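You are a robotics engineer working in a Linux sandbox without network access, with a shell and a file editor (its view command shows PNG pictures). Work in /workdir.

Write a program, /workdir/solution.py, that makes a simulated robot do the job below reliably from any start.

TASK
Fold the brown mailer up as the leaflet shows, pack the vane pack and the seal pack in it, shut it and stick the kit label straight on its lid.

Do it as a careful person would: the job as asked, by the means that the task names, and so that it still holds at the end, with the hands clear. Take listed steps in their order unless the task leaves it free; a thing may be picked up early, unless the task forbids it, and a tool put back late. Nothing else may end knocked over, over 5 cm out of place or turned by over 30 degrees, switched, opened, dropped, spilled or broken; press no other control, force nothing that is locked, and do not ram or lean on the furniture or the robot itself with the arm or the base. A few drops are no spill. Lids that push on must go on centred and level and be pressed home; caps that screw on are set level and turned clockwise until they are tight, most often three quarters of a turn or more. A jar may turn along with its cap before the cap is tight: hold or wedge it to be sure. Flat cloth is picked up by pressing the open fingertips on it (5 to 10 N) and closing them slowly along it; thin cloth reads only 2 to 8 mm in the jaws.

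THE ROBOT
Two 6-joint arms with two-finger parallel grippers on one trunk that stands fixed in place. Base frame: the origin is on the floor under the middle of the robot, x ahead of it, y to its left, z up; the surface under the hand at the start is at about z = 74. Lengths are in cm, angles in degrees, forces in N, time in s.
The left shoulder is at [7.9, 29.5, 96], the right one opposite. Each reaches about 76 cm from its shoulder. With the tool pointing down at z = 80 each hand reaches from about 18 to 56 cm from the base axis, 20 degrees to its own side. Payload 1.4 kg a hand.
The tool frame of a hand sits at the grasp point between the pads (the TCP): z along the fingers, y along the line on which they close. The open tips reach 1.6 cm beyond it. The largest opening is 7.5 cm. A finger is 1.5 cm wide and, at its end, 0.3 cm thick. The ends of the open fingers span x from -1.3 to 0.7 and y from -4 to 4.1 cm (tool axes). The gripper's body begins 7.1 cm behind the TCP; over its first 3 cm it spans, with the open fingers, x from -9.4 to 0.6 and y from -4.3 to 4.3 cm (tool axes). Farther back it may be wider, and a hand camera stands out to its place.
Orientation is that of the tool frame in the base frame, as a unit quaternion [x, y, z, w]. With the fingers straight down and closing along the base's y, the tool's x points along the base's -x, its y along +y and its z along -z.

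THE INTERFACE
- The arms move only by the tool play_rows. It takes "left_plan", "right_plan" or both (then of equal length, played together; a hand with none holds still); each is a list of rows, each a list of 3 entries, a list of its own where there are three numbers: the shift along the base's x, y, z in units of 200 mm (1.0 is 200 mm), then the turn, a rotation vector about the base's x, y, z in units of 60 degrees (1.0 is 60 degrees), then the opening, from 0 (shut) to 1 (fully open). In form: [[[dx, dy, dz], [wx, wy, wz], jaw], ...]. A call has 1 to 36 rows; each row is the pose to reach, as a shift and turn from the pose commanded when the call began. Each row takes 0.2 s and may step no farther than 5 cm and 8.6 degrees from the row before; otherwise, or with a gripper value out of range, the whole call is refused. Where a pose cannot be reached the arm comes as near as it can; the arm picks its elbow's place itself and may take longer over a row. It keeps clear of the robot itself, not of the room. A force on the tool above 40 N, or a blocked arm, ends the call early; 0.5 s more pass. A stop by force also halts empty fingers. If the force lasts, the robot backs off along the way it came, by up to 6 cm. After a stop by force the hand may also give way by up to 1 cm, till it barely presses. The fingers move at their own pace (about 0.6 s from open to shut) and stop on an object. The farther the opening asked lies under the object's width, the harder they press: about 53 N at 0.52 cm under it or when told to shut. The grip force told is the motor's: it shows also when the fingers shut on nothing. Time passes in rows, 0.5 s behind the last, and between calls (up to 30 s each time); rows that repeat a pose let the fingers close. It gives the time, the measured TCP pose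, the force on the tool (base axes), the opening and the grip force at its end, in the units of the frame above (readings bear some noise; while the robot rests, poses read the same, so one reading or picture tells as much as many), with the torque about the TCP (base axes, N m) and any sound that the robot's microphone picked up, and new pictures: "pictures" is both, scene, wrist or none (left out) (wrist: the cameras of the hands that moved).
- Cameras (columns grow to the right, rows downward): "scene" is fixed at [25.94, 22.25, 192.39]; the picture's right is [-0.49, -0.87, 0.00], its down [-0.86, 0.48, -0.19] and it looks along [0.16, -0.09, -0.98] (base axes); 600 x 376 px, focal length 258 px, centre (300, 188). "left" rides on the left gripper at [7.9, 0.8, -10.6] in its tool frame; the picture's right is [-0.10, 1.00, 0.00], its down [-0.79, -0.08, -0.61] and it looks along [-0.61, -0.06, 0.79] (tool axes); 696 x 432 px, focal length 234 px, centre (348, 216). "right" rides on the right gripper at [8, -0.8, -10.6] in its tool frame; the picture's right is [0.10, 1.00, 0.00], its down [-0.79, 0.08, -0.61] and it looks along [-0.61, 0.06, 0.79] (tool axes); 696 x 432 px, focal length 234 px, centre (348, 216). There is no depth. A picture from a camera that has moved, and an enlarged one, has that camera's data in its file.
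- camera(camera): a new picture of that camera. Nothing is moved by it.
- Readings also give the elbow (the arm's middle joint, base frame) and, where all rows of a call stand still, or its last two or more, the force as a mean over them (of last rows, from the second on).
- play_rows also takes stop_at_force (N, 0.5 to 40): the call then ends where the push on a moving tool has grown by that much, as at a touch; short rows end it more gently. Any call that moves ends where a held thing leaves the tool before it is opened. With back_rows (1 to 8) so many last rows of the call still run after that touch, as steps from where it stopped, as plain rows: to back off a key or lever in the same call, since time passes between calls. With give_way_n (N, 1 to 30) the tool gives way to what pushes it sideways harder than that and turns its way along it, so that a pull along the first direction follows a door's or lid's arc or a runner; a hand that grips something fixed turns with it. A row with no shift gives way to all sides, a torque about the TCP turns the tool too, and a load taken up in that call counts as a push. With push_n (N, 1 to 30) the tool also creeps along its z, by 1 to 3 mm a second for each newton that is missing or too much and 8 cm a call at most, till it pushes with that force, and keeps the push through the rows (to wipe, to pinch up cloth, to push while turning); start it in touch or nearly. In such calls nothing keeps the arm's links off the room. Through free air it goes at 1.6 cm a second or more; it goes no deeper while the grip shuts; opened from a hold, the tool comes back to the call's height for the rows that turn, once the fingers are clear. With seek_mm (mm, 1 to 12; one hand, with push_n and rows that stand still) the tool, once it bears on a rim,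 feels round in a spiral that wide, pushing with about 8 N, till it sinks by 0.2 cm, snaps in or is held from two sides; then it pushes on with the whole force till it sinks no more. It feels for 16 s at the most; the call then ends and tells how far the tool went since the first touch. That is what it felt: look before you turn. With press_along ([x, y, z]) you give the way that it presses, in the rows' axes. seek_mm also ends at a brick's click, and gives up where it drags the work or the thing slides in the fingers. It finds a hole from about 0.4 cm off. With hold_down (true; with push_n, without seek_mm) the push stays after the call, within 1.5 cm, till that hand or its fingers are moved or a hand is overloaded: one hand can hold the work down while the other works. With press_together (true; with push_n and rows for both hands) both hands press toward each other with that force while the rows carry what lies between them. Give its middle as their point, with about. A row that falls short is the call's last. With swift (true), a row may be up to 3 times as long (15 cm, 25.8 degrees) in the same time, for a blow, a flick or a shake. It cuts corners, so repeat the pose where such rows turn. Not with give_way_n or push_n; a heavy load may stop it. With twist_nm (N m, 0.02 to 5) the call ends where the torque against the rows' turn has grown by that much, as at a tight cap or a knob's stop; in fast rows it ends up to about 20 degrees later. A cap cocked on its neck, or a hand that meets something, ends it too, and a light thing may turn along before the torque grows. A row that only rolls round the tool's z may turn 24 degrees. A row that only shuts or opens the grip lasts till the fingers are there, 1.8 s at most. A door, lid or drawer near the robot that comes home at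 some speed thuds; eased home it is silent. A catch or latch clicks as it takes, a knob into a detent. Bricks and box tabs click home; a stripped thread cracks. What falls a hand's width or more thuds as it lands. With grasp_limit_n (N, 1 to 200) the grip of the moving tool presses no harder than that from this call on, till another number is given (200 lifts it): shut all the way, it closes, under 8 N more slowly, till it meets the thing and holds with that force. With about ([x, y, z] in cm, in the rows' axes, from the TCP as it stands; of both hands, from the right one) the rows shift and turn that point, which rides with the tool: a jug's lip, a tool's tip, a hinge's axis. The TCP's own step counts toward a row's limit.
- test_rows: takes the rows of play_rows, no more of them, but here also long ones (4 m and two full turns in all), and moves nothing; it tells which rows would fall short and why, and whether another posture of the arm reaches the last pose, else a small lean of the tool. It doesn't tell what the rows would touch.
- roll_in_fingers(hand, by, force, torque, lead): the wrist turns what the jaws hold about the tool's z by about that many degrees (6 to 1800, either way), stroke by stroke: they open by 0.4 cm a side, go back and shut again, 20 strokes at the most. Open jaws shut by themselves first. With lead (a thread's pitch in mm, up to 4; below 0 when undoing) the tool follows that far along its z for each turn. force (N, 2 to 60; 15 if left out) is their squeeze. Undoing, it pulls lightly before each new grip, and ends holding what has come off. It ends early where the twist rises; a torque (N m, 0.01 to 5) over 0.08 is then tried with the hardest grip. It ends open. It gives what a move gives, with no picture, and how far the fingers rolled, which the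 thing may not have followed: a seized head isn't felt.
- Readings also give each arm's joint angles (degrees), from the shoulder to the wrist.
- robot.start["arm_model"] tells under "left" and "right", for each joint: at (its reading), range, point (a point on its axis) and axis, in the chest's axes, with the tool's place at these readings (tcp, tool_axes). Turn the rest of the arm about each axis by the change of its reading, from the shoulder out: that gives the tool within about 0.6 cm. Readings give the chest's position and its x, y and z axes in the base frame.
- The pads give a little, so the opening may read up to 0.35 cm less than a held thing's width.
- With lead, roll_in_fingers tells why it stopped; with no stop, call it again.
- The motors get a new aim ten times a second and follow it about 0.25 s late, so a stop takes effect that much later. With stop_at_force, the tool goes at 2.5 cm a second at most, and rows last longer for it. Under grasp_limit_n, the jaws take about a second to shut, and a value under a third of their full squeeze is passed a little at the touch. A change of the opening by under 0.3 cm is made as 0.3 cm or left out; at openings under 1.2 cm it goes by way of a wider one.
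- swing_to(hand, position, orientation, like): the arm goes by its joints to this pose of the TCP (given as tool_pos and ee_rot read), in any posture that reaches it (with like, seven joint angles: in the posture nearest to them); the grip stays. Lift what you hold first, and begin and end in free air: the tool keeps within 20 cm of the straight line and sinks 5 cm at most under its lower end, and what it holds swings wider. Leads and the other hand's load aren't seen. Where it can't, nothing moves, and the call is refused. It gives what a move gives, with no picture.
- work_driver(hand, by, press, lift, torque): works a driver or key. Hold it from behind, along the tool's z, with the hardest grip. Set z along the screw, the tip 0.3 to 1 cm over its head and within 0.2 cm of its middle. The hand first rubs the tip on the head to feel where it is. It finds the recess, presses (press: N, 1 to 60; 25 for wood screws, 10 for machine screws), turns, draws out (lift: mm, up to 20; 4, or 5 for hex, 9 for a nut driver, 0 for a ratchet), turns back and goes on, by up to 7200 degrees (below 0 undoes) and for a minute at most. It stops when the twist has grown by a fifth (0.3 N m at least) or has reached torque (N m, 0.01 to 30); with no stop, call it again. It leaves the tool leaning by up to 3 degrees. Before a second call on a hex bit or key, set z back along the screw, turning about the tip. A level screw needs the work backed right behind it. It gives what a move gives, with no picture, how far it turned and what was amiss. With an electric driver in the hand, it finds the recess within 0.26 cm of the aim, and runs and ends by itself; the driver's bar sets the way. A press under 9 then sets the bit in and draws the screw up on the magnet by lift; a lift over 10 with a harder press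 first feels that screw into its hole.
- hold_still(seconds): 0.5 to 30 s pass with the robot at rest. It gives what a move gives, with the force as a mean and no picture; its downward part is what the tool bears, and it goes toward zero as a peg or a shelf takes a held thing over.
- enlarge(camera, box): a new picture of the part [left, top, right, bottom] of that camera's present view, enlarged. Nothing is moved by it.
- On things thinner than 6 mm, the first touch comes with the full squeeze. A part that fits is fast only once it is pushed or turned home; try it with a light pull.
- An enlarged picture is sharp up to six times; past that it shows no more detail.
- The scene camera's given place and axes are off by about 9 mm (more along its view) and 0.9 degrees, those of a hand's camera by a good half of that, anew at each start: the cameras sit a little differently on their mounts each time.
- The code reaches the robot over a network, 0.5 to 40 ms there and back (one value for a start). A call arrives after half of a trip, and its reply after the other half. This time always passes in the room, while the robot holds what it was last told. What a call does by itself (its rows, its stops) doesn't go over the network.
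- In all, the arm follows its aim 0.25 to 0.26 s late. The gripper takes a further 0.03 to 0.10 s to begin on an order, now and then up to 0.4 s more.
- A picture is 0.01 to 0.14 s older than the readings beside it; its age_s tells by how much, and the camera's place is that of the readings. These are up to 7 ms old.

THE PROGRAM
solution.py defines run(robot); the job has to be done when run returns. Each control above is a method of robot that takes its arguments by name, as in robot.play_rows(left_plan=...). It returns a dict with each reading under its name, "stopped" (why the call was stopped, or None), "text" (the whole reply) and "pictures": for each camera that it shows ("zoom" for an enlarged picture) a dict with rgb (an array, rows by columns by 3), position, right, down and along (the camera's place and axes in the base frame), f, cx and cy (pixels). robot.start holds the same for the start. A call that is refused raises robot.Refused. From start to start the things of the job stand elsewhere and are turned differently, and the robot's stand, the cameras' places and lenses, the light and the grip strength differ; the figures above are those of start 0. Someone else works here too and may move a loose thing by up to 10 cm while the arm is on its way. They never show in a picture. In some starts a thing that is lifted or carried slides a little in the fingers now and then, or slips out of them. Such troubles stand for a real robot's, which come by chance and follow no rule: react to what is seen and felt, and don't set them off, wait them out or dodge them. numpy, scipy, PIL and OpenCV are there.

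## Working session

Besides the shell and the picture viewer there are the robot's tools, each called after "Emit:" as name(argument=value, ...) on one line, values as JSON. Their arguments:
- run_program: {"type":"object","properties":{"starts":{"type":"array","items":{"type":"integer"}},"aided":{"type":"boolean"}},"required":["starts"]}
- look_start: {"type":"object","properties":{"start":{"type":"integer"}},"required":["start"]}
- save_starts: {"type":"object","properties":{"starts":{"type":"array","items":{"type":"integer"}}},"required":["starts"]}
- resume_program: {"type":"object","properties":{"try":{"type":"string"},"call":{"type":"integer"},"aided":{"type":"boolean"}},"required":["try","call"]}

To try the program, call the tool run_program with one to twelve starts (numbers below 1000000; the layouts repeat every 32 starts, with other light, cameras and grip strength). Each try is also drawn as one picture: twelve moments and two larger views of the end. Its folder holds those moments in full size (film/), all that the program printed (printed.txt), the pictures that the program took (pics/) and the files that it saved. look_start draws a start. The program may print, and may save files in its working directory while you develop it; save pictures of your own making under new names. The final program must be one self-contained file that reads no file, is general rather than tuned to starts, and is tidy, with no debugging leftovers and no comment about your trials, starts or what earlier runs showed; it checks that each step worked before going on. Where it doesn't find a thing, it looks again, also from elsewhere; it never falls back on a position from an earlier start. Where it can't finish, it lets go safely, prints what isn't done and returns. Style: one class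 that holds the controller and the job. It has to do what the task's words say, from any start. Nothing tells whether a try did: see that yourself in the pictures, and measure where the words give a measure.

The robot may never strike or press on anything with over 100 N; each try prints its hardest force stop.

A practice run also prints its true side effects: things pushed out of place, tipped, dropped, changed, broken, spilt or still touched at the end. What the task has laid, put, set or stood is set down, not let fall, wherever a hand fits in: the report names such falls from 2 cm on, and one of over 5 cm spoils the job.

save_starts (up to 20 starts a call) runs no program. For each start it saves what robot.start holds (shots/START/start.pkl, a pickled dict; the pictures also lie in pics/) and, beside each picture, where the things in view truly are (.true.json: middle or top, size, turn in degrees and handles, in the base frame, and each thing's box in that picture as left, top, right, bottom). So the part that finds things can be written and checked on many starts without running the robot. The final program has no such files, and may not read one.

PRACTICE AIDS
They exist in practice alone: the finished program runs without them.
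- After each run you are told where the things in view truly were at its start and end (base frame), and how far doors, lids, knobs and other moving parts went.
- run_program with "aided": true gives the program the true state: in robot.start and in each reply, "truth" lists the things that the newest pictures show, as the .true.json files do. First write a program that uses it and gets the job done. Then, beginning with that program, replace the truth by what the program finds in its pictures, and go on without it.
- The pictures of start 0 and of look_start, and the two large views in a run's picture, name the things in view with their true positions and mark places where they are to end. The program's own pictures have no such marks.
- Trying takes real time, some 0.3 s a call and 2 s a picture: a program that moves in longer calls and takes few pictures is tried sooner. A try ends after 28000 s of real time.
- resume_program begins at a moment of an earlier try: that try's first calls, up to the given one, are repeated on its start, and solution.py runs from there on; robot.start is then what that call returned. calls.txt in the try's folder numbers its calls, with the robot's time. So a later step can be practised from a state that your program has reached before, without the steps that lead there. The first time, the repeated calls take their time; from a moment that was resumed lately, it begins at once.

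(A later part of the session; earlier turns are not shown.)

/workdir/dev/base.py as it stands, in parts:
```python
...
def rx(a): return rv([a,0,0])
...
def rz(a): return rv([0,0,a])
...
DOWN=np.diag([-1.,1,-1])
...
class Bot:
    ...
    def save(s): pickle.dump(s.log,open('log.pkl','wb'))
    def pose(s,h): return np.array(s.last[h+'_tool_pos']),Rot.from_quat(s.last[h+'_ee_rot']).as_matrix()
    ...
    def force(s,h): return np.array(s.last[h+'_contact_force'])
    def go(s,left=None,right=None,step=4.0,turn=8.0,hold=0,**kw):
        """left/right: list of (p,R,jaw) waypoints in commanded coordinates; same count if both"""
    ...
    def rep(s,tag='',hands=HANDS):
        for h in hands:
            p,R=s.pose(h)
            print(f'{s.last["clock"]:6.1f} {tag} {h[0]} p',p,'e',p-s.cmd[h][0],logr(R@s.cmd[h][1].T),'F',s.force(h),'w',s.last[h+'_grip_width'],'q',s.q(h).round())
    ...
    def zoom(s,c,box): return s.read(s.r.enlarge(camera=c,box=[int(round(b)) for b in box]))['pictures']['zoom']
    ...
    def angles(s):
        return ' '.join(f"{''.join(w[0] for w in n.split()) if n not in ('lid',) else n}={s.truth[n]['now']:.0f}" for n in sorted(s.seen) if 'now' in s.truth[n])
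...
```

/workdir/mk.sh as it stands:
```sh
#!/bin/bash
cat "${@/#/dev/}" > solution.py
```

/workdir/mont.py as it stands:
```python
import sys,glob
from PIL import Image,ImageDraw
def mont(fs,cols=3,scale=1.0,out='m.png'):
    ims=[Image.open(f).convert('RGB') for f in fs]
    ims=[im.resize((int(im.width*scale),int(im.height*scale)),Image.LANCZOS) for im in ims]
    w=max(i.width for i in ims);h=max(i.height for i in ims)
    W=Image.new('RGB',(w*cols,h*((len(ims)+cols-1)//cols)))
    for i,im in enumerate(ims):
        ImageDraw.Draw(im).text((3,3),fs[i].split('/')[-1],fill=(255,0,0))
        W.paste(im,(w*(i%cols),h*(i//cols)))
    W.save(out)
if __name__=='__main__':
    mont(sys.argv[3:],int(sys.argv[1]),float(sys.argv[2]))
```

View /workdir/m.png

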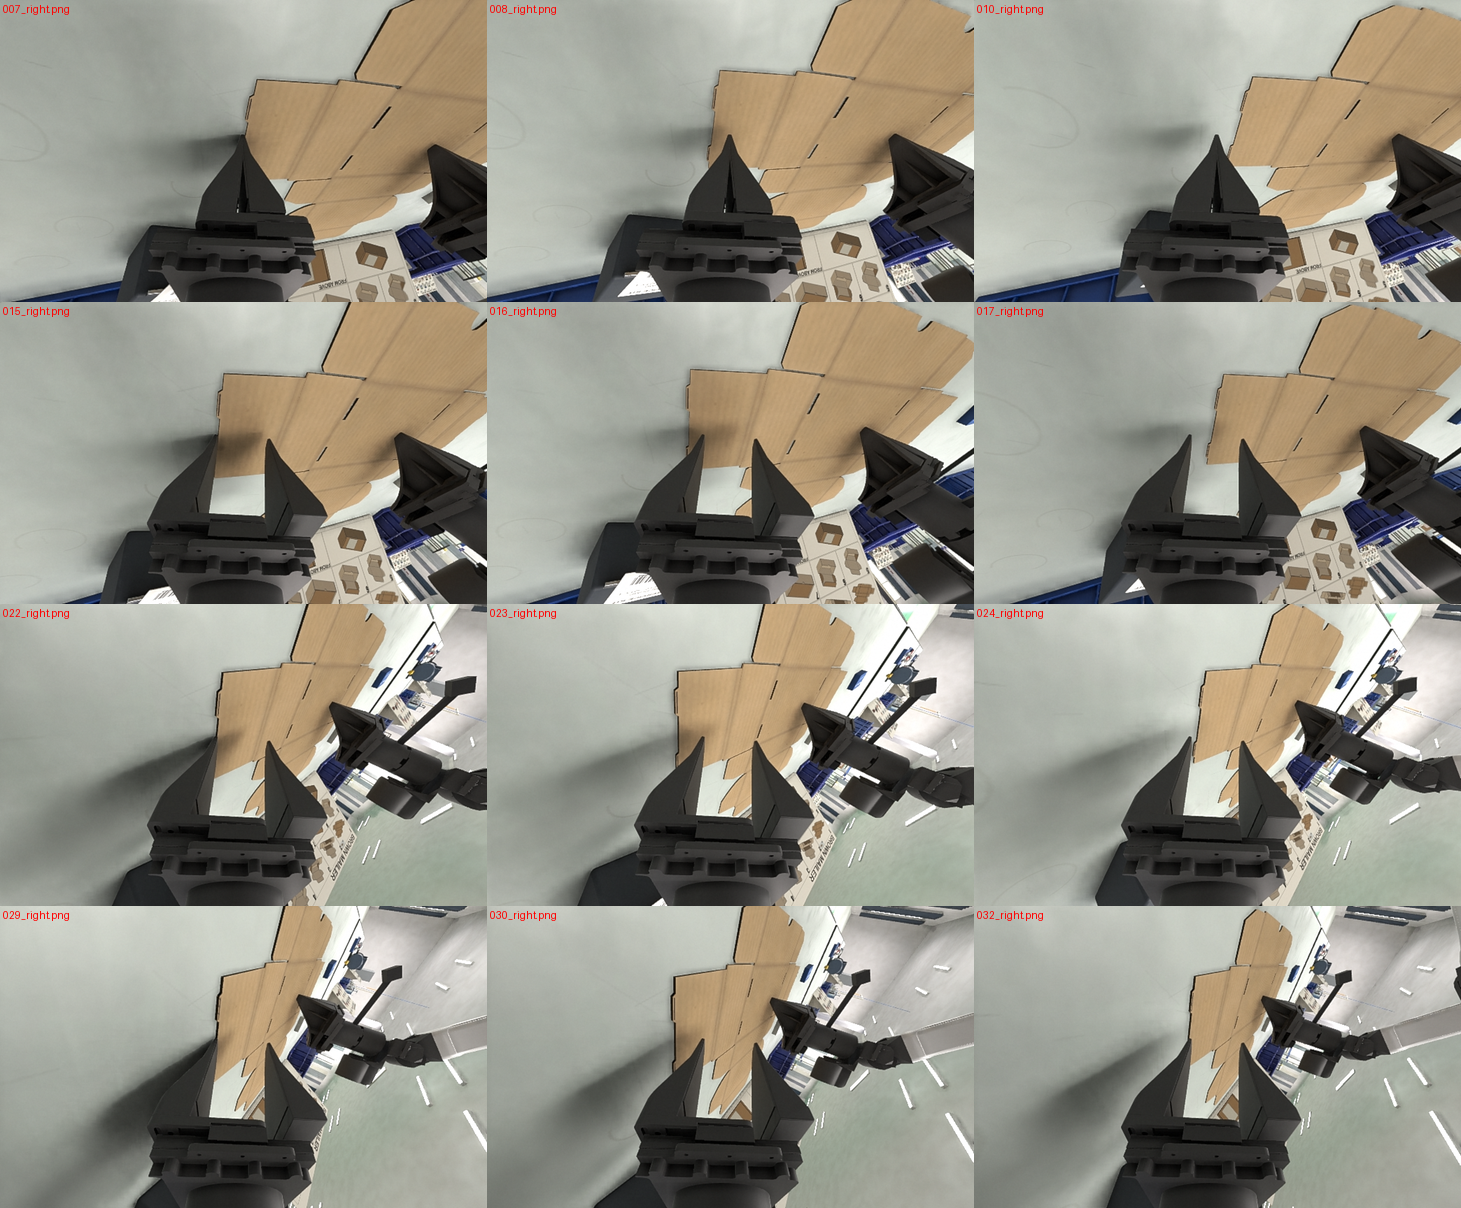

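```bash
cd /workdir && cat > dev/e3.py <<'E'
def run(robot):
    b=Bot(robot)
    m=b.truth['brown mailer']; c=np.array(m['centre']); c[2]=74; B=rz(m['yaw'])
    W=lambda x,y,z: c+B@[x,y,z]
    def T(p,R,y=0): return p-R@[0,y,1.3]
    RL=rx(-20)@DOWN
    b.go(left=(T(W(-2,0,4),RL),RL,0))
    b.go(left=(T(W(-2,0,-3),RL),RL,0))
    for tilt,g in ((25,0.6),(50,0.6)):
        RR=rx(tilt)@DOWN; y=-3.75*g
        P=lambda x,z:(T(W(x,0,z),RR,y),RR,g)
        b.go(right=P(25,4))
        b.go(right=P(25,-0.4),step=2)
        z0=(b.pose('right')[0]-P(25,0)[0])[2]
        print('tilt',tilt,g,'z0',z0)
        for x,z in ((22,-.3),(21,-.3),(20.5,-.3),(20.5,0.3),(20.5,1),(20.5,2)):
            b.go(right=P(x,z0+z),step=0.5)
            b.rep(f'push {x} {z}',['right']); b.zoom('right',[250,160,366,232]);print(b.angles(),b.truth['brown mailer']['centre'])
        b.go(right=[P(26,3)],pictures='wrist');print(b.angles(),b.truth['brown mailer']['centre'])
    b.save()
E
./mk.sh base.py e3.py
```

```text
(no output)
```

Emit:
run_program(starts=[5], aided=true)

```text
start 5: the program ran to its end; ended at 25 s after 32 calls; force stops 1, the hardest at 40 N; side effects: none; picture: runs/007_start5/film.png
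truly, at the start (base frame, cm): brown mailer middle [38.9, -1.4, 74.1], turned -93.0 degrees; vane pack middle [37.3, 35.7, 74.9], turned -81.0 degrees; brown mailer inside top [39.3, -1.4, 74.3], turned -93.0 degrees; seal pack middle [53.7, 22.4, 74.8], turned 74.0 degrees; kit label middle [55.7, -31.2, 81.5], turned -119.0 degrees; brown mailer right front ear middle [29.1, -13.2, 74.1], turned to -0.0 degrees (shut 90.0, open 0.0); brown mailer right outer wall middle [38.3, -14.4, 74.1], turned to 0.0 degrees (shut 90.0, open 0.0); brown mailer right wall top middle [38.2, -18.0, 74.1], turned to 0.0 degrees (shut 90.0, open 0.0); brown mailer front wall middle [29.6, -0.9, 74.1], turned to 0.0 degrees (shut 90.0, open 0.0); brown mailer right inner wall middle [38.0, -21.5, 74.1], turned to 0.0 degrees (shut 90.0, open 0.0); brown mailer right back ear middle [47.6, -14.0, 74.1], turned to 0.0 degrees (shut 90.0, open 0.0); brown mailer back wall middle [48.3, -1.8, 74.1], turned to -0.0 degrees (shut 90.0, open 0.0); brown mailer left front ear middle [30.2, 11.3, 74.1], turned to -0.0 degrees (shut 90.0, open 0.0); brown mailer left outer wall middle [39.5, 11.7, 74.1], turned to 0.0 degrees (shut 90.0, open 0.0); brown mailer right lid wing middle [57.1, -13.3, 74.1], turned to 0.0 degrees (shut 90.0, open 0.0); brown mailer lid middle [57.5, -2.2, 74.1], turned to -0.0 degrees (shut 90.0, open 0.0)
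truly, at the end (base frame, cm): brown mailer middle [39.1, 1.0, 74.1], turned -95.0 degrees; vane pack middle [37.3, 35.7, 74.9], turned -81.0 degrees; brown mailer inside top [39.5, 1.0, 74.3], turned -95.0 degrees; seal pack middle [53.7, 22.4, 74.8], turned 74.0 degrees; kit label middle [55.7, -31.2, 81.5], turned -119.0 degrees; brown mailer back wall middle [48.5, 0.2, 74.1], turned to -0.0 degrees (shut 90.0, open 0.0); brown mailer right inner wall middle [37.3, -19.1, 74.2], turned to -0.0 degrees (shut 90.0, open 0.0); brown mailer front wall middle [29.8, 1.9, 74.2], turned to 0.0 degrees (shut 90.0, open 0.0); brown mailer left outer wall middle [40.3, 14.1, 74.2], turned to 0.0 degrees (shut 90.0, open 0.0); brown mailer right wall top middle [37.6, -15.6, 74.2], turned to 0.0 degrees (shut 90.0, open 0.0); brown mailer left back ear middle [49.5, 12.4, 74.2], turned to 0.0 degrees (shut 90.0, open 0.0); brown mailer left front ear middle [31.0, 14.1, 74.2], turned to 0.0 degrees (shut 90.0, open 0.0); brown mailer right outer wall middle [37.9, -12.0, 74.2], turned to 0.0 degrees (shut 90.0, open 0.0); brown mailer left wall top middle [40.6, 17.6, 74.2], turned to -0.0 degrees (shut 90.0, open 0.0); brown mailer right back ear middle [47.2, -12.0, 74.2], turned to 0.0 degrees (shut 90.0, open 0.0); brown mailer right front ear middle [28.8, -10.3, 74.2], turned to -0.0 degrees (shut 90.0, open 0.0)
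truly, parts that move: brown mailer right front ear turns from 90 (shut) to 0 (open) degrees: -0 at the start, -0 to -0 on the way, -0 at the end; brown mailer right outer wall turns from 90 (shut) to 0 (open) degrees: 0 at the start, 0 to 0 on the way, 0 at the end; brown mailer right wall top turns from 90 (shut) to 0 (open) degrees: 0 at the start, 0 to 0 on the way, 0 at the end; brown mailer front wall turns from 90 (shut) to 0 (open) degrees: 0 at the start, 0 to 0 on the way, 0 at the end; brown mailer right inner wall turns from 90 (shut) to 0 (open) degrees: 0 at the start, 0 to 0 on the way, -0 at the end; brown mailer right back ear turns from 90 (shut) to 0 (open) degrees: 0 at the start, 0 to 0 on the way, 0 at the end; brown mailer back wall turns from 90 (shut) to 0 (open) degrees: -0 at the start, -0 to -0 on the way, -0 at the end; brown mailer left front ear turns from 90 (shut) to 0 (open) degrees: -0 at the start, -0 to -0 on the way, 0 at the end
```

```bash
cd /workdir && R=$(ls -d runs/* | tail -1); cat $R/out.txt; python3 mont.py 3 0.7 $(ls $R/pics/*zoom.png)
```

```text
STOPPED stopped in row 3 (right hand): the force on the tool passed its limit at 40 N (the readings are from after the stop); the commanded pose is now the measured one
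tilt 25 0.6 z0 0.49090878793577986
   9.1 push 22 -0.3 r p [ 38.13 -22.39  76.53] e [ 0.38 -0.51  0.21] [-1.35 -0.56 -0.12] F [-0.1 -0.4  1. ] w 4.51 q [  2.  38. 110.  30.  66.   2.]
bw=-0 fw=0 lbe=0 lfe=0 low=0 lwt=-0 rbe=0 rfe=0 riw=0 row=-0 rwt=0 [39.0, -0.7, 74.2]
  10.0 push 21 -0.3 r p [ 38.23 -21.97  76.5 ] e [ 0.43 -1.09  0.18] [-1.93 -0.57 -0.6 ] F [ 3.1 -6.1  5.3] w 4.53 q [  2.  38. 110.  30.  67.   3.]
bw=-0 fw=0 lbe=0 lfe=0 low=0 lwt=-0 rbe=0 rfe=0 riw=0 row=-0 rwt=0 [39.0, -0.3, 74.2]
  10.8 push 20.5 -0.3 r p [ 38.25 -21.92  76.47] e [ 0.42 -1.54  0.15] [-2.74 -0.39 -0.91] F [ 0.4 -6.4  6. ] w 4.53 q [  3.  38. 110.  30.  68.   4.]
bw=-0 fw=0 lbe=0 lfe=0 low=0 lwt=-0 rbe=0 rfe=0 riw=0 row=-0 rwt=0 [39.0, -0.3, 74.2]
  11.7 push 20.5 0.3 r p [ 37.82 -20.98  76.58] e [-0.01 -0.6  -0.34] [-1.46 -0.02  0.11] F [ 0.4 -0.9 -0.3] w 4.51 q [  4.  38. 111.  30.  66.   4.]
bw=-0 fw=0 lbe=0 lfe=0 low=0 lwt=-0 rbe=0 rfe=0 riw=0 row=-0 rwt=0 [39.1, 0.8, 74.2]
  12.7 push 20.5 1 r p [ 37.89 -20.75  77.2 ] e [ 0.06 -0.37 -0.42] [-1.23 -0.25  0.06] F [-2.4 -1.  -1.5] w 4.51 q [  4.  37. 111.  31.  66.   4.]
bw=-0 fw=0 lbe=0 lfe=0 low=0 lwt=-0 rbe=0 rfe=0 riw=0 row=-0 rwt=0 [39.1, 0.9, 74.2]
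  13.7 push 20.5 2 r p [ 37.7  -20.66  78.12] e [-0.13 -0.28 -0.5 ] [-1.23 -0.22 -0.05] F [ 1.2  0.  -1.4] w 4.51 q [  4.  35. 111.  32.  66.   4.]
bw=-0 fw=0 lbe=0 lfe=0 low=0 lwt=-0 rbe=0 rfe=0 riw=0 row=-0 rwt=0 [39.1, 0.9, 74.2]
bw=-0 fw=0 lbe=0 lfe=0 low=0 lwt=-0 rbe=0 rfe=0 riw=0 row=-0 rwt=0 [39.1, 0.9, 74.2]
tilt 50 0.6 z0 0.7807761103898088
  19.1 push 22 -0.3 r p [ 38.32 -23.29  77.34] e [ 0.57 -0.37  0.3 ] [-0.82 -1.18 -0.17] F [ 1.6 -1.3  2.1] w 4.51 q [ -9.  46. 105.  38.  42. -14.]
bw=-0 fw=0 lbe=0 lfe=0 low=0 lwt=-0 rbe=0 rfe=0 riw=0 row=-0 rwt=0 [39.1, 0.9, 74.2]
  20.1 push 21 -0.3 r p [ 38.43 -22.92  77.27] e [ 0.63 -1.    0.23] [-0.82 -0.96 -1.2 ] F [ 1.  -5.8  5. ] w 4.51 q [ -9.  46. 106.  36.  41. -12.]
bw=-0 fw=0 lbe=0 lfe=0 low=0 lwt=-0 rbe=0 rfe=0 riw=0 row=-0 rwt=0 [39.1, 0.9, 74.2]
  20.8 push 20.5 -0.3 r p [ 38.49 -22.28  77.29] e [ 0.66 -0.86  0.25] [-0.97 -1.36 -0.89] F [ 3.7 -5.8  2.1] w 4.51 q [ -8.  46. 107.  34.  41. -10.]
bw=-0 fw=0 lbe=0 lfe=0 low=0 lwt=-0 rbe=0 rfe=0 riw=0 row=-0 rwt=0 [39.1, 0.9, 74.2]
  21.8 push 20.5 0.3 r p [ 38.24 -21.81  77.3 ] e [ 0.41 -0.39 -0.34] [-0.97 -1.03 -0.23] F [ 2.3 -1.1 -0.5] w 4.51 q [ -7.  46. 107.  34.  41. -10.]
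bw=-0 fw=0 lbe=0 lfe=0 low=0 lwt=-0 rbe=0 rfe=-0 riw=-0 row=0 rwt=0 [39.1, 1.0, 74.1]
  22.7 push 20.5 1 r p [ 37.84 -21.75  77.82] e [ 0.01 -0.33 -0.52] [-0.82 -0.46 -0.09] F [ 0.  -1.1  0.1] w 4.51 q [ -7.  44. 107.  36.  41. -10.]
bw=-0 fw=0 lbe=0 lfe=0 low=0 lwt=-0 rbe=0 rfe=-0 riw=-0 row=0 rwt=0 [39.1, 1.0, 74.1]
  23.7 push 20.5 2 r p [ 37.79 -21.58  78.85] e [-0.04 -0.16 -0.49] [-0.82 -0.26  0.01] F [ 1.1  0.2 -1.9] w 4.51 q [ -7.  43. 107.  37.  41. -10.]
bw=-0 fw=0 lbe=0 lfe=0 low=0 lwt=-0 rbe=0 rfe=-0 riw=-0 row=0 rwt=0 [39.1, 1.0, 74.1]
bw=-0 fw=0 lbe=0 lfe=0 low=0 lwt=-0 rbe=0 rfe=-0 riw=-0 row=0 rwt=0 [39.1, 1.0, 74.1]
```

View /workdir/m.png

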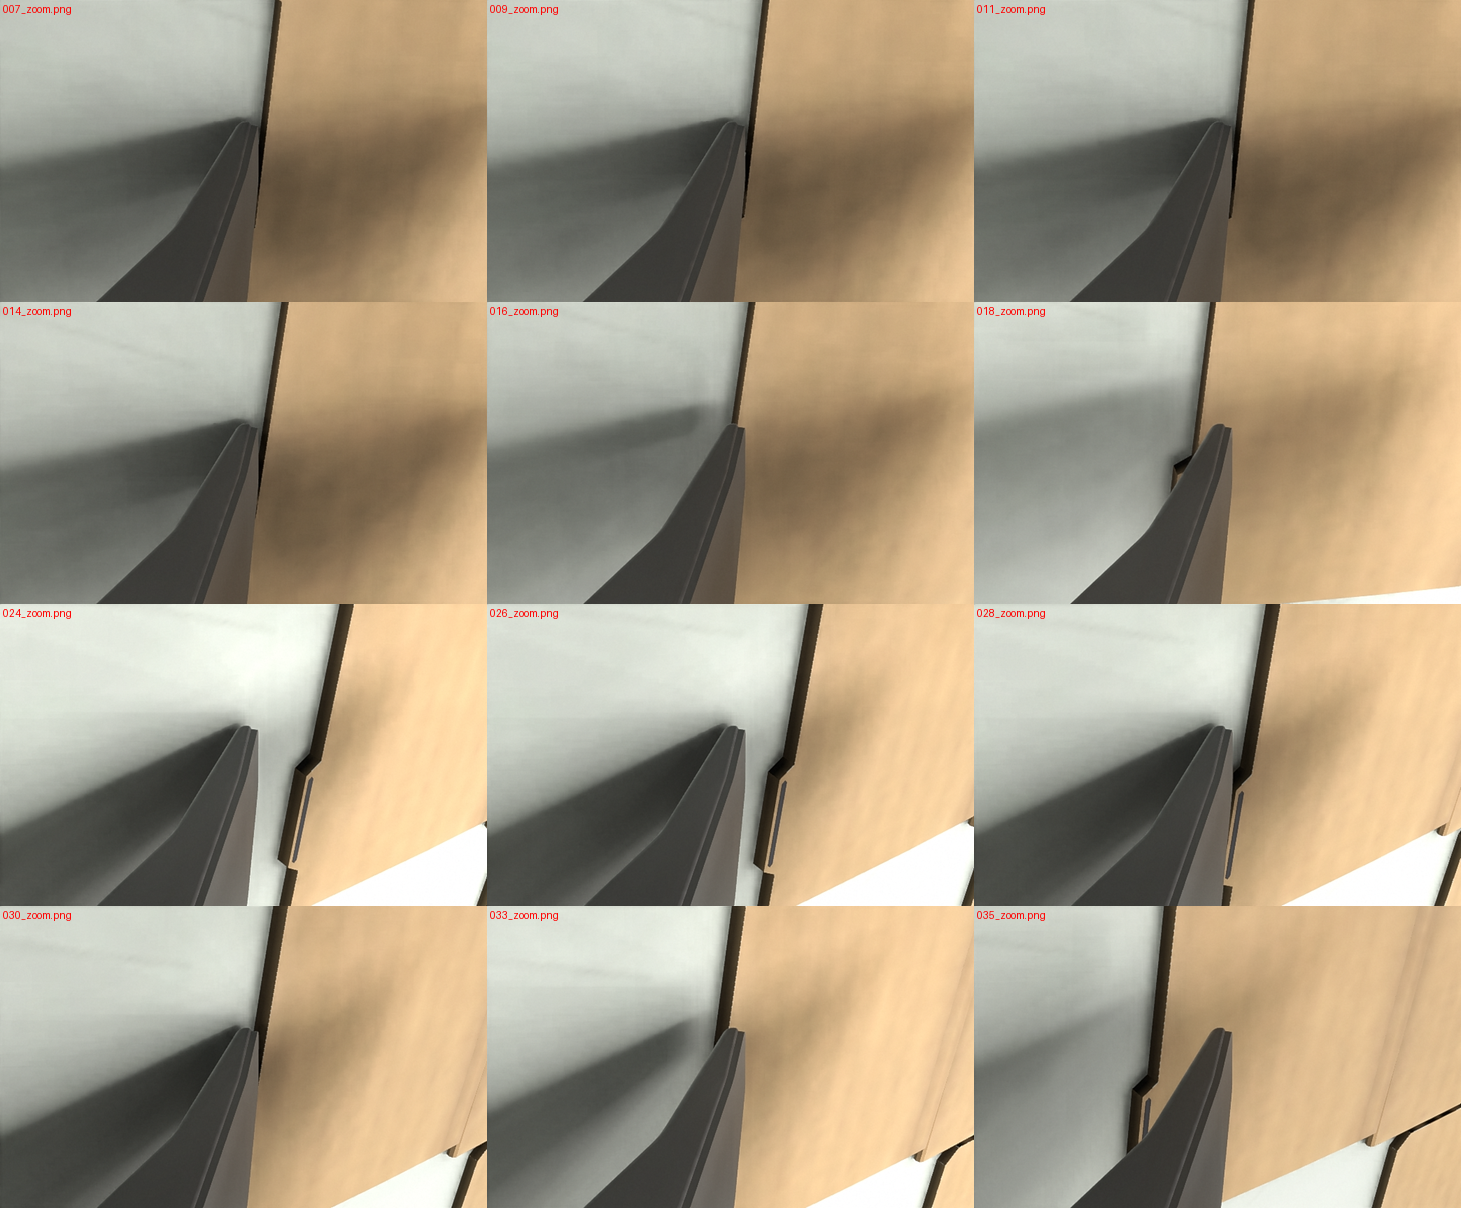

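```bash
cd /workdir && cat > dev/e3.py <<'E'
def run(robot):
    b=Bot(robot)
    m=b.truth['brown mailer']; c=np.array(m['centre']); c[2]=74; B=rz(m['yaw'])
    W=lambda x,y,z: c+B@[x,y,z]
    def T(p,R,y=0): return p-R@[0,y,1.3]
    RL=rx(-20)@DOWN
    b.go(left=(T(W(-2,0,2),RL),RL,0))
    b.go(left=(T(W(-2,0,-3),RL),RL,0),step=0.5)
    for tilt,g in ((25,0.6),(50,0.6)):
        RR=rx(tilt)@DOWN; y=-3.75*g
        P=lambda x,z:(T(W(x,0,z),RR,y),RR,g)
        b.go(right=P(25,2))
        b.go(right=P(25,-0.4),step=.5)
        z0=(b.pose('right')[0]-P(25,0)[0])[2]
        print('tilt',tilt,g,'z0',z0)
        for x,z in ((21.5,-.3),(20.5,-.3),(20.5,0.3),(20.5,.7),(20.5,1.2),(20.5,2)):
            b.go(right=P(x,z0+z),step=0.5)
            b.rep(f'push {x} {z}',['right']); b.zoom('right',[250,160,366,232]);print(b.angles(),b.truth['brown mailer']['centre'],b.force('left'))
        b.go(right=[P(26,3)],pictures='wrist');print(b.angles(),b.truth['brown mailer']['centre'])
    b.save()
E
./mk.sh base.py e3.py
```

```text
(no output)
```

Emit:
run_program(starts=[5], aided=true)

```text
start 5: the program ran to its end; ended at 27 s after 32 calls; force stops 0; side effects: sk box is still touched; picture: runs/008_start5/film.png
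truly, at the start (base frame, cm): brown mailer middle [38.9, -1.4, 74.1], turned -93.0 degrees; vane pack middle [37.3, 35.7, 74.9], turned -81.0 degrees; brown mailer inside top [39.3, -1.4, 74.3], turned -93.0 degrees; seal pack middle [53.7, 22.4, 74.8], turned 74.0 degrees; kit label middle [55.7, -31.2, 81.5], turned -119.0 degrees; brown mailer right front ear middle [29.1, -13.2, 74.1], turned to -0.0 degrees (shut 90.0, open 0.0); brown mailer right outer wall middle [38.3, -14.4, 74.1], turned to 0.0 degrees (shut 90.0, open 0.0); brown mailer right wall top middle [38.2, -18.0, 74.1], turned to 0.0 degrees (shut 90.0, open 0.0); brown mailer front wall middle [29.6, -0.9, 74.1], turned to 0.0 degrees (shut 90.0, open 0.0); brown mailer right inner wall middle [38.0, -21.5, 74.1], turned to 0.0 degrees (shut 90.0, open 0.0); brown mailer right back ear middle [47.6, -14.0, 74.1], turned to 0.0 degrees (shut 90.0, open 0.0); brown mailer back wall middle [48.3, -1.8, 74.1], turned to -0.0 degrees (shut 90.0, open 0.0); brown mailer left front ear middle [30.2, 11.3, 74.1], turned to -0.0 degrees (shut 90.0, open 0.0); brown mailer left outer wall middle [39.5, 11.7, 74.1], turned to 0.0 degrees (shut 90.0, open 0.0); brown mailer right lid wing middle [57.1, -13.3, 74.1], turned to 0.0 degrees (shut 90.0, open 0.0); brown mailer lid middle [57.5, -2.2, 74.1], turned to -0.0 degrees (shut 90.0, open 0.0)
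truly, at the end (base frame, cm): brown mailer middle [38.9, -1.4, 74.1], turned -93.0 degrees; vane pack middle [37.3, 35.7, 74.9], turned -81.0 degrees; brown mailer inside top [39.3, -1.4, 74.3], turned -93.0 degrees; seal pack middle [53.7, 22.4, 74.8], turned 74.0 degrees; kit label middle [55.7, -31.2, 81.5], turned -119.0 degrees; brown mailer right inner wall middle [38.0, -21.6, 74.2], turned to -0.0 degrees (shut 90.0, open 0.0); brown mailer left outer wall middle [39.5, 11.7, 74.2], turned to 0.0 degrees (shut 90.0, open 0.0); brown mailer back wall middle [48.3, -1.9, 74.2], turned to 0.0 degrees (shut 90.0, open 0.0); brown mailer right wall top middle [38.2, -18.1, 74.2], turned to -0.1 degrees (shut 90.0, open 0.0); brown mailer front wall middle [29.6, -1.0, 74.2], turned to 0.0 degrees (shut 90.0, open 0.0); brown mailer left back ear middle [48.7, 10.4, 74.2], turned to 0.0 degrees (shut 90.0, open 0.0); brown mailer left wall top middle [39.7, 15.2, 74.2], turned to -0.0 degrees (shut 90.0, open 0.0); brown mailer left front ear middle [30.2, 11.2, 74.2], turned to 0.0 degrees (shut 90.0, open 0.0); brown mailer right outer wall middle [38.4, -14.5, 74.2], turned to 0.1 degrees (shut 90.0, open 0.0); brown mailer left inner wall middle [39.8, 18.8, 74.2], turned to -0.0 degrees (shut 90.0, open 0.0); brown mailer right front ear middle [29.1, -13.2, 74.2], turned to -0.0 degrees (shut 90.0, open 0.0)
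truly, parts that move: brown mailer right front ear turns from 90 (shut) to 0 (open) degrees: -0 at the start, -0 to -0 on the way, -0 at the end; brown mailer right outer wall turns from 90 (shut) to 0 (open) degrees: 0 at the start, 0 to 0.4 on the way, 0.1 at the end; brown mailer right wall top turns from 90 (shut) to 0 (open) degrees: 0 at the start, -0.1 to 0.2 on the way, -0.1 at the end; brown mailer front wall turns from 90 (shut) to 0 (open) degrees: 0 at the start, 0 to 0 on the way, 0 at the end; brown mailer right inner wall turns from 90 (shut) to 0 (open) degrees: 0 at the start, 0 to 0.2 on the way, -0 at the end; brown mailer right back ear turns from 90 (shut) to 0 (open) degrees: 0 at the start, 0 to 0 on the way, 0 at the end; brown mailer back wall turns from 90 (shut) to 0 (open) degrees: -0 at the start, -0 to -0 on the way, 0 at the end; brown mailer left front ear turns from 90 (shut) to 0 (open) degrees: -0 at the start, -0 to -0 on the way, 0 at the end
```

```bash
cd /workdir && R=$(ls -d runs/* | tail -1); cat $R/out.txt; python3 mont.py 4 0.5 $(ls $R/pics/*zoom.png)
```

```text
tilt 25 0.6 z0 0.4409087879357685
  11.4 push 21.5 -0.3 r p [ 38.08 -22.89  76.48] e [ 0.31 -1.51  0.21] [-2.85 -0.32 -0.66] F [-1.1 -4.7  3.2] w 4.53 q [  1.  38. 110.  31.  68.   2.]
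bw=0 fw=0 lbe=0 lfe=0 low=0 lwt=-0 rbe=0 rfe=-0 riw=-0 row=0 rwt=-0 [38.9, -1.4, 74.1] [-3.2  5.2 15.8]
  12.3 push 20.5 -0.3 r p [ 38.05 -22.72  76.43] e [ 0.22 -2.34  0.16] [-4.27  0.24 -1.59] F [ 0.6 -8.6  7.1] w 4.53 q [  2.  38. 110.  31.  69.   4.]
bw=0 fw=0 lbe=0 lfe=0 low=0 lwt=-0 rbe=0 rfe=-0 riw=-0 row=0 rwt=-0 [38.9, -1.4, 74.1] [-2.7  5.3 15.3]
  13.3 push 20.5 0.3 r p [ 38.05 -22.73  76.46] e [ 0.22 -2.35 -0.41] [-4.38  0.21 -1.48] F [ 1.  -8.   2.3] w 4.55 q [  2.  38. 110.  31.  70.   4.]
bw=0 fw=0 lbe=0 lfe=0 low=0 lwt=-0 rbe=0 rfe=-0 riw=-0 row=0 rwt=-0 [38.9, -1.4, 74.1] [-3.7  6.2 16.3]
  14.1 push 20.5 0.7 r p [ 37.82 -22.7   76.51] e [-0.01 -2.32 -0.76] [-4.83  0.3  -1.34] F [ 0.7 -7.6 -3.7] w 4.55 q [  2.  37. 111.  31.  70.   4.]
bw=0 fw=0 lbe=0 lfe=0 low=0 lwt=-0 rbe=0 rfe=-0 riw=-0 row=0 rwt=-0 [38.9, -1.4, 74.1] [-2.4  5.6 15.6]
  14.9 push 20.5 1.2 r p [ 37.53 -21.08  77.25] e [-0.3  -0.7  -0.52] [-1.46  0.42  0.21] F [-0.1 -0.2 -0.8] w 4.51 q [  4.  36. 111.  32.  66.   4.]
bw=0 fw=0 lbe=0 lfe=0 low=0 lwt=-0 rbe=0 rfe=-0 riw=0 row=0 rwt=0 [38.9, -1.4, 74.1] [-2.   5.7 16.2]
  15.8 push 20.5 2 r p [ 37.72 -20.73  78.18] e [-0.11 -0.35 -0.39] [-0.87  0.    0.  ] F [ 0.1 -0.5 -1.1] w 4.51 q [  4.  35. 111.  33.  66.   4.]
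bw=0 fw=0 lbe=0 lfe=0 low=0 lwt=-0 rbe=0 rfe=-0 riw=0 row=0 rwt=0 [38.9, -1.4, 74.1] [-2.5  5.4 15.4]
bw=0 fw=0 lbe=0 lfe=0 liw=-0 low=0 lwt=-0 rfe=-0 riw=0 row=0 rwt=0 [38.9, -1.4, 74.1]
tilt 50 0.6 z0 0.7607761103897985
  21.8 push 21.5 -0.3 r p [ 38.34 -23.98  77.29] e [ 0.57 -1.56  0.27] [-1.84 -0.51 -1.63] F [ 0.7 -8.   3.9] w 4.51 q [-10.  46. 105.  38.  42. -13.]
bw=0 fw=0 lbe=0 lfe=0 low=0 lwt=-0 rbe=0 rfe=-0 riw=0 row=0 rwt=0 [38.9, -1.4, 74.1] [-2.8  5.2 14.7]
  22.8 push 20.5 -0.3 r p [ 38.34 -23.83  77.25] e [ 0.51 -2.41  0.23] [-3.33 -0.06 -2.05] F [ -2.8 -10.6   7.6] w 4.53 q [-10.  45. 106.  36.  44. -11.]
bw=0 fw=0 lbe=0 lfe=0 low=0 lwt=-0 rbe=0 rfe=-0 riw=0 row=0 rwt=0 [38.9, -1.4, 74.1] [-1.8  4.5 15.4]
  23.7 push 20.5 0.3 r p [ 38.33 -23.81  77.29] e [ 0.5  -2.39 -0.33] [-3.69 -0.1  -1.95] F [  2.2 -10.1   3.2] w 4.53 q [ -9.  45. 106.  36.  44. -11.]
bw=0 fw=0 lbe=0 lfe=0 low=0 lwt=-0 rbe=0 rfe=-0 riw=0 row=0 rwt=0 [38.9, -1.4, 74.1] [-1.3  5.8 15.4]
  24.5 push 20.5 0.7 r p [ 38.25 -23.76  77.32] e [ 0.42 -2.34 -0.7 ] [-4.46 -0.09 -1.43] F [ 1.2 -9.3  1.2] w 4.55 q [ -9.  45. 106.  37.  45. -11.]
bw=0 fw=0 lbe=0 lfe=0 low=0 lwt=-0 rbe=0 rfe=-0 riw=0 row=0 rwt=0 [38.9, -1.4, 74.1] [-3.1  5.8 15.4]
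  25.2 push 20.5 1.2 r p [ 38.04 -23.73  77.4 ] e [ 0.21 -2.31 -1.12] [-5.08 -0.03 -1.03] F [-0.7 -6.4 -0.1] w 4.55 q [ -9.  44. 107.  37.  46. -11.]
bw=0 fw=0 lbe=0 lfe=0 low=0 lwt=-0 rbe=0 rfe=-0 riw=0 row=0 rwt=0 [38.9, -1.4, 74.1] [-3.3  6.  15.9]
  26.2 push 20.5 2 r p [ 37.9  -22.05  78.85] e [ 0.07 -0.63 -0.47] [-1.33 -0.1  -0.05] F [ 1.6 -1.7 -1.4] w 4.51 q [ -7.  43. 107.  38.  42. -11.]
bw=0 fw=0 lbe=0 lfe=0 low=0 lwt=-0 rbe=0 rfe=-0 riw=-0 row=0 rwt=-0 [38.9, -1.4, 74.1] [-2.2  4.3 14.4]
bw=0 fw=0 lbe=0 lfe=0 liw=-0 low=0 lwt=-0 rfe=-0 riw=-0 row=0 rwt=-0 [38.9, -1.4, 74.1]
```

View /workdir/m.png

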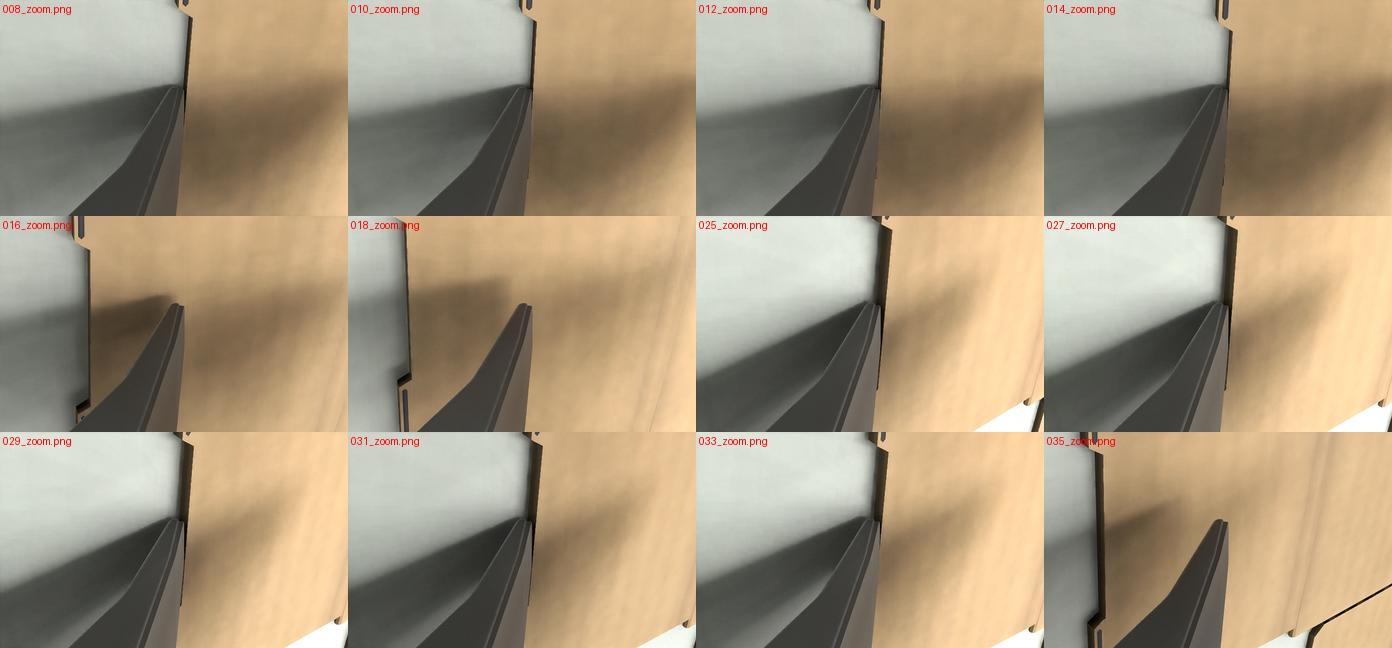

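```bash
cd /workdir && cat > dev/e3.py <<'E'
def run(robot):
    b=Bot(robot)
    m=b.truth['brown mailer']; c=np.array(m['centre']); c[2]=74; B=rz(m['yaw'])
    W=lambda x,y,z: c+B@[x,y,z]
    def T(p,R,y=0,x=0): return p-R@[x,y,1.6]
    RL=rx(-20)@DOWN
    b.go(left=(T(W(-2,0,2),RL),RL,0))
    b.go(left=(T(W(-2,0,-3),RL),RL,0),step=0.5)
    for kind,tilt,g in (('y',3,0.6),('y',12,0.6),('x',0,0),('x',8,0),('y',15,0)):
      for depth in (0.7,1.5):
        RR=rx(tilt)@DOWN if kind=='y' else rx(tilt)@rz(-90)@DOWN
        y=-3.75*g
        P=lambda x,z:(T(W(x,0,z),RR,y,0.5 if kind=='x' else 0),RR,g)
        b.go(right=P(24.5,2))
        b.go(right=P(24.5,-0.6),step=.5)
        z0=(b.pose('right')[0]-P(25,0)[0])[2]
        b.go(right=P(23.2-depth,z0-.25),step=0.5)
        b.rep(f'{kind} {tilt} {g} d{depth} z0={z0:.2f}',['right'])
        b.go(right=P(23.2-depth,z0+1.8),step=0.3)
        b.rep(f'   lift',['right'])
        b.zoom('right',[250,130,410,230]);print('   ',b.angles(),b.truth['brown mailer']['centre'])
        b.go(right=[P(25,3)])
    b.save()
E
./mk.sh base.py e3.py
```

```text
(no output)
```

Emit:
run_program(starts=[5], aided=true)

```text
start 5: the program ran to its end; ended at 79 s after 62 calls; force stops 0; side effects: sk box is still touched; picture: runs/009_start5/film.png
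truly, at the start (base frame, cm): brown mailer middle [38.9, -1.4, 74.1], turned -93.0 degrees; vane pack middle [37.3, 35.7, 74.9], turned -81.0 degrees; brown mailer inside top [39.3, -1.4, 74.3], turned -93.0 degrees; seal pack middle [53.7, 22.4, 74.8], turned 74.0 degrees; kit label middle [55.7, -31.2, 81.5], turned -119.0 degrees; brown mailer right front ear middle [29.1, -13.2, 74.1], turned to -0.0 degrees (shut 90.0, open 0.0); brown mailer right outer wall middle [38.3, -14.4, 74.1], turned to 0.0 degrees (shut 90.0, open 0.0); brown mailer right wall top middle [38.2, -18.0, 74.1], turned to 0.0 degrees (shut 90.0, open 0.0); brown mailer front wall middle [29.6, -0.9, 74.1], turned to 0.0 degrees (shut 90.0, open 0.0); brown mailer right inner wall middle [38.0, -21.5, 74.1], turned to 0.0 degrees (shut 90.0, open 0.0); brown mailer right back ear middle [47.6, -14.0, 74.1], turned to 0.0 degrees (shut 90.0, open 0.0); brown mailer back wall middle [48.3, -1.8, 74.1], turned to -0.0 degrees (shut 90.0, open 0.0); brown mailer left front ear middle [30.2, 11.3, 74.1], turned to -0.0 degrees (shut 90.0, open 0.0); brown mailer left outer wall middle [39.5, 11.7, 74.1], turned to 0.0 degrees (shut 90.0, open 0.0); brown mailer right lid wing middle [57.1, -13.3, 74.1], turned to 0.0 degrees (shut 90.0, open 0.0); brown mailer lid middle [57.5, -2.2, 74.1], turned to -0.0 degrees (shut 90.0, open 0.0)
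truly, at the end (base frame, cm): brown mailer middle [38.9, -1.5, 74.1], turned -93.0 degrees; vane pack middle [37.3, 35.7, 74.9], turned -81.0 degrees; brown mailer inside top [39.3, -1.5, 74.3], turned -93.0 degrees; seal pack middle [53.7, 22.4, 74.8], turned 74.0 degrees; kit label middle [55.7, -31.2, 81.5], turned -119.0 degrees; brown mailer right inner wall middle [38.0, -21.7, 74.3], turned to 1.1 degrees (shut 90.0, open 0.0); brown mailer left outer wall middle [39.5, 11.6, 74.2], turned to 0.1 degrees (shut 90.0, open 0.0); brown mailer right wall top middle [38.2, -18.2, 74.2], turned to 0.9 degrees (shut 90.0, open 0.0); brown mailer back wall middle [48.4, -1.9, 74.1], turned to 0.0 degrees (shut 90.0, open 0.0); brown mailer front wall middle [29.6, -1.1, 74.2], turned to 0.1 degrees (shut 90.0, open 0.0); brown mailer left back ear middle [48.8, 10.3, 74.2], turned to 0.0 degrees (shut 90.0, open 0.0); brown mailer left wall top middle [39.7, 15.2, 74.2], turned to -0.0 degrees (shut 90.0, open 0.0); brown mailer left front ear middle [30.2, 11.1, 74.2], turned to 0.0 degrees (shut 90.0, open 0.0); brown mailer right outer wall middle [38.4, -14.6, 74.1], turned to -0.0 degrees (shut 90.0, open 0.0); brown mailer left inner wall middle [39.9, 18.7, 74.2], turned to -0.0 degrees (shut 90.0, open 0.0); brown mailer right front ear middle [29.1, -13.3, 74.2], turned to 0.0 degrees (shut 90.0, open 0.0)
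truly, parts that move: brown mailer right front ear turns from 90 (shut) to 0 (open) degrees: -0 at the start, -0 to -0 on the way, 0 at the end; brown mailer right outer wall turns from 90 (shut) to 0 (open) degrees: 0 at the start, 0 to 4.4 on the way, -0 at the end; brown mailer right wall top turns from 90 (shut) to 0 (open) degrees: 0 at the start, -0.1 to 2.2 on the way, 0.9 at the end; brown mailer front wall turns from 90 (shut) to 0 (open) degrees: 0 at the start, 0 to 0.1 on the way, 0.1 at the end; brown mailer right inner wall turns from 90 (shut) to 0 (open) degrees: 0 at the start, 0 to 1.9 on the way, 1.1 at the end; brown mailer right back ear turns from 90 (shut) to 0 (open) degrees: 0 at the start, 0 to 0 on the way, 0 at the end; brown mailer back wall turns from 90 (shut) to 0 (open) degrees: -0 at the start, -0 to -0 on the way, 0 at the end; brown mailer left front ear turns from 90 (shut) to 0 (open) degrees: -0 at the start, -0 to -0 on the way, 0 at the end
```

```bash
cd /workdir && R=$(ls -d runs/* | tail -1); cat $R/out.txt; python3 mont.py 4 0.5 $(ls $R/pics/*zoom.png)
```

```text
  10.9 y 3 0.6 d0.7 z0=0.02 r p [ 37.57 -22.37  75.83] e [-0.15 -0.66  0.34] [-1.28  0.23  0.12] F [-1.6 -2.1  1.4] w 4.51 q [ 11.  38. 109.  34.  88.  11.]
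  12.8    lift r p [ 37.66 -22.09  77.15] e [-0.06 -0.38 -0.39] [-1.05  0.24 -0.22] F [ 4.4  1.  -3.5] w 4.51 q [ 12.  36. 108.  36.  88.  12.]
    bw=0 fw=0 lbe=0 lfe=0 low=0 lwt=-0 rbe=0 rfe=0 riw=0 row=0 rwt=-0 [38.9, -1.4, 74.1]
  17.7 y 3 0.6 d1.5 z0=0.03 r p [ 37.66 -21.94  75.89] e [-0.1  -1.03  0.39] [-1.97  0.11  0.12] F [-1.6 -2.6  2.1] w 4.51 q [ 12.  38. 108.  34.  89.  12.]
  19.7    lift r p [ 37.73 -21.31  77.19] e [-0.03 -0.4  -0.36] [-1.05 -0.    0.11] F [ 1.2 -0.4 -1.9] w 4.51 q [ 13.  36. 107.  36.  88.  12.]
    bw=0 fw=0 lbe=0 lfe=0 low=0 lwt=-0 rbe=0 rfe=0 riw=0 row=0 rwt=-0 [38.9, -1.4, 74.1]
  24.6 y 12 0.6 d0.7 z0=0.02 r p [ 37.68 -22.59  76.03] e [-0.04 -0.59  0.23] [-1.22  0.1   0.13] F [-4.5 -2.9  1.8] w 4.53 q [  7.  37. 110.  32.  79.   7.]
  26.6    lift r p [ 37.61 -22.33  77.38] e [-0.11 -0.33 -0.47] [-1.09  0.1   0.13] F [ 1.9 -0.3 -1.3] w 4.51 q [  7.  35. 110.  34.  79.   7.]
    bw=0 fw=0 lbe=0 lfe=0 low=0 lwt=-0 rbe=0 rfe=0 riw=0 row=0 rwt=-0 [38.9, -1.4, 74.1]
  31.5 y 12 0.6 d1.5 z0=0.03 r p [ 37.66 -22.49  75.99] e [-0.1  -1.29  0.18] [-2.48  0.02 -0.23] F [-2.1 -4.7  1. ] w 4.53 q [  8.  37. 110.  32.  81.   8.]
  33.4    lift r p [ 37.73 -21.66  77.49] e [-0.03 -0.46 -0.37] [-1.09 -0.13  0.1 ] F [ 2.6 -0.5 -1.9] w 4.51 q [  8.  35. 109.  34.  79.   8.]
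    bw=0 fw=0 lbe=0 lfe=0 low=0 lwt=-0 rbe=0 rfe=0 riw=1 row=0 rwt=1 [38.9, -1.4, 74.1]
  40.4 x 0 0 d0.7 z0=-0.27 r p [ 37.67 -25.99  75.41] e [-0.05 -1.62  0.33] [-2.84  0.24 -0.49] F [ 1.  -5.   4.4] w 0.0 q [  1.  30. 123.  27.  93.  91.]
  42.3    lift r p [ 37.62 -25.13  76.64] e [-0.1  -0.76 -0.49] [-1.94  0.32 -0.  ] F [-0.4 -2.2 -1.1] w 0.0 q [  2.  28. 122.  30.  92.  92.]
    bw=0 fw=0 lbe=0 lfe=0 low=0 lwt=-0 rbe=0 rfe=0 riw=2 row=4 rwt=2 [38.9, -1.4, 74.1]
  47.4 x 0 0 d1.5 z0=-0.27 r p [ 37.84 -25.14  75.38] e [ 0.08 -1.57  0.3 ] [-3.16 -0.08 -0.41] F [-1.7 -5.5  7.1] w 0.0 q [  2.  30. 123.  27.  93.  93.]
  49.4    lift r p [ 37.84 -25.08  76.59] e [ 0.08 -1.51 -0.54] [-3.08  0.16 -0.81] F [-0.1 -4.1 -1.6] w 0.0 q [  3.  29. 122.  30.  93.  93.]
    bw=0 fw=0 lbe=0 lfe=0 low=0 lwt=-0 rbe=0 rfe=0 riw=2 row=4 rwt=2 [38.9, -1.4, 74.1]
  54.1 x 8 0 d0.7 z0=-0.04 r p [ 37.72 -25.32  75.48] e [-0.   -0.73  0.26] [-1.68  0.49 -0.05] F [-0.1 -1.8  1. ] w 0.0 q [ -3.  32. 122.  26.  84.  87.]
  56.0    lift r p [ 37.59 -25.11  76.94] e [-0.13 -0.52 -0.33] [-1.02  0.34 -0.22] F [-0.1 -1.2 -1.1] w 0.0 q [ -3.  29. 122.  29.  83.  88.]
    bw=0 fw=0 lbe=0 lfe=0 low=0 lwt=-0 rbe=0 rfe=0 riw=1 row=1 rwt=1 [38.9, -1.4, 74.1]
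  61.0 x 8 0 d1.5 z0=-0.05 r p [ 37.78 -25.28  75.46] e [ 0.02 -1.49  0.25] [-1.92  0.3  -0.87] F [-2.  -7.   5.9] w 0.0 q [ -3.  32. 123.  26.  84.  88.]
  62.9    lift r p [ 37.76 -25.21  76.56] e [-0.   -1.42 -0.7 ] [-3.06  0.32 -1.03] F [-0.3 -3.4 -1.8] w 0.0 q [ -2.  30. 122.  28.  85.  89.]
    bw=0 fw=0 lbe=0 lfe=0 low=0 lwt=-0 rbe=0 rfe=0 riw=2 row=4 rwt=2 [38.9, -1.5, 74.1]
  69.9 y 15 0 d0.7 z0=0.03 r p [ 37.79 -26.18  75.61] e [ 0.07 -1.9   0.28] [-3.29  0.14 -0.21] F [ 0.3 -6.3  6.5] w 0.0 q [  1.  38. 110.  32.  78.   1.]
  71.8    lift r p [ 37.39 -25.01  76.85] e [-0.33 -0.73 -0.53] [-2.03  0.55  0.19] F [ 0.7 -1.4 -3.1] w 0.0 q [  2.  36. 110.  34.  77.   2.]
    bw=0 fw=0 lbe=0 lfe=0 low=0 lwt=-0 rbe=0 rfe=0 riw=2 row=4 rwt=2 [38.9, -1.5, 74.1]
  76.8 y 15 0 d1.5 z0=0.06 r p [ 37.87 -25.01  75.62] e [ 0.11 -1.53  0.26] [-2.48  0.14 -0.21] F [-1.4 -5.7  3.5] w 0.0 q [  2.  38. 110.  32.  78.   2.]
  78.7    lift r p [ 37.84 -24.96  76.76] e [ 0.08 -1.48 -0.65] [-2.94 -0.11 -0.01] F [-0.2 -4.4 -2.3] w 0.0 q [  2.  36. 110.  33.  78.   2.]
    bw=0 fw=0 lbe=0 lfe=0 low=0 lwt=-0 rbe=0 rfe=0 riw=2 row=3 rwt=2 [38.9, -1.5, 74.1]
```

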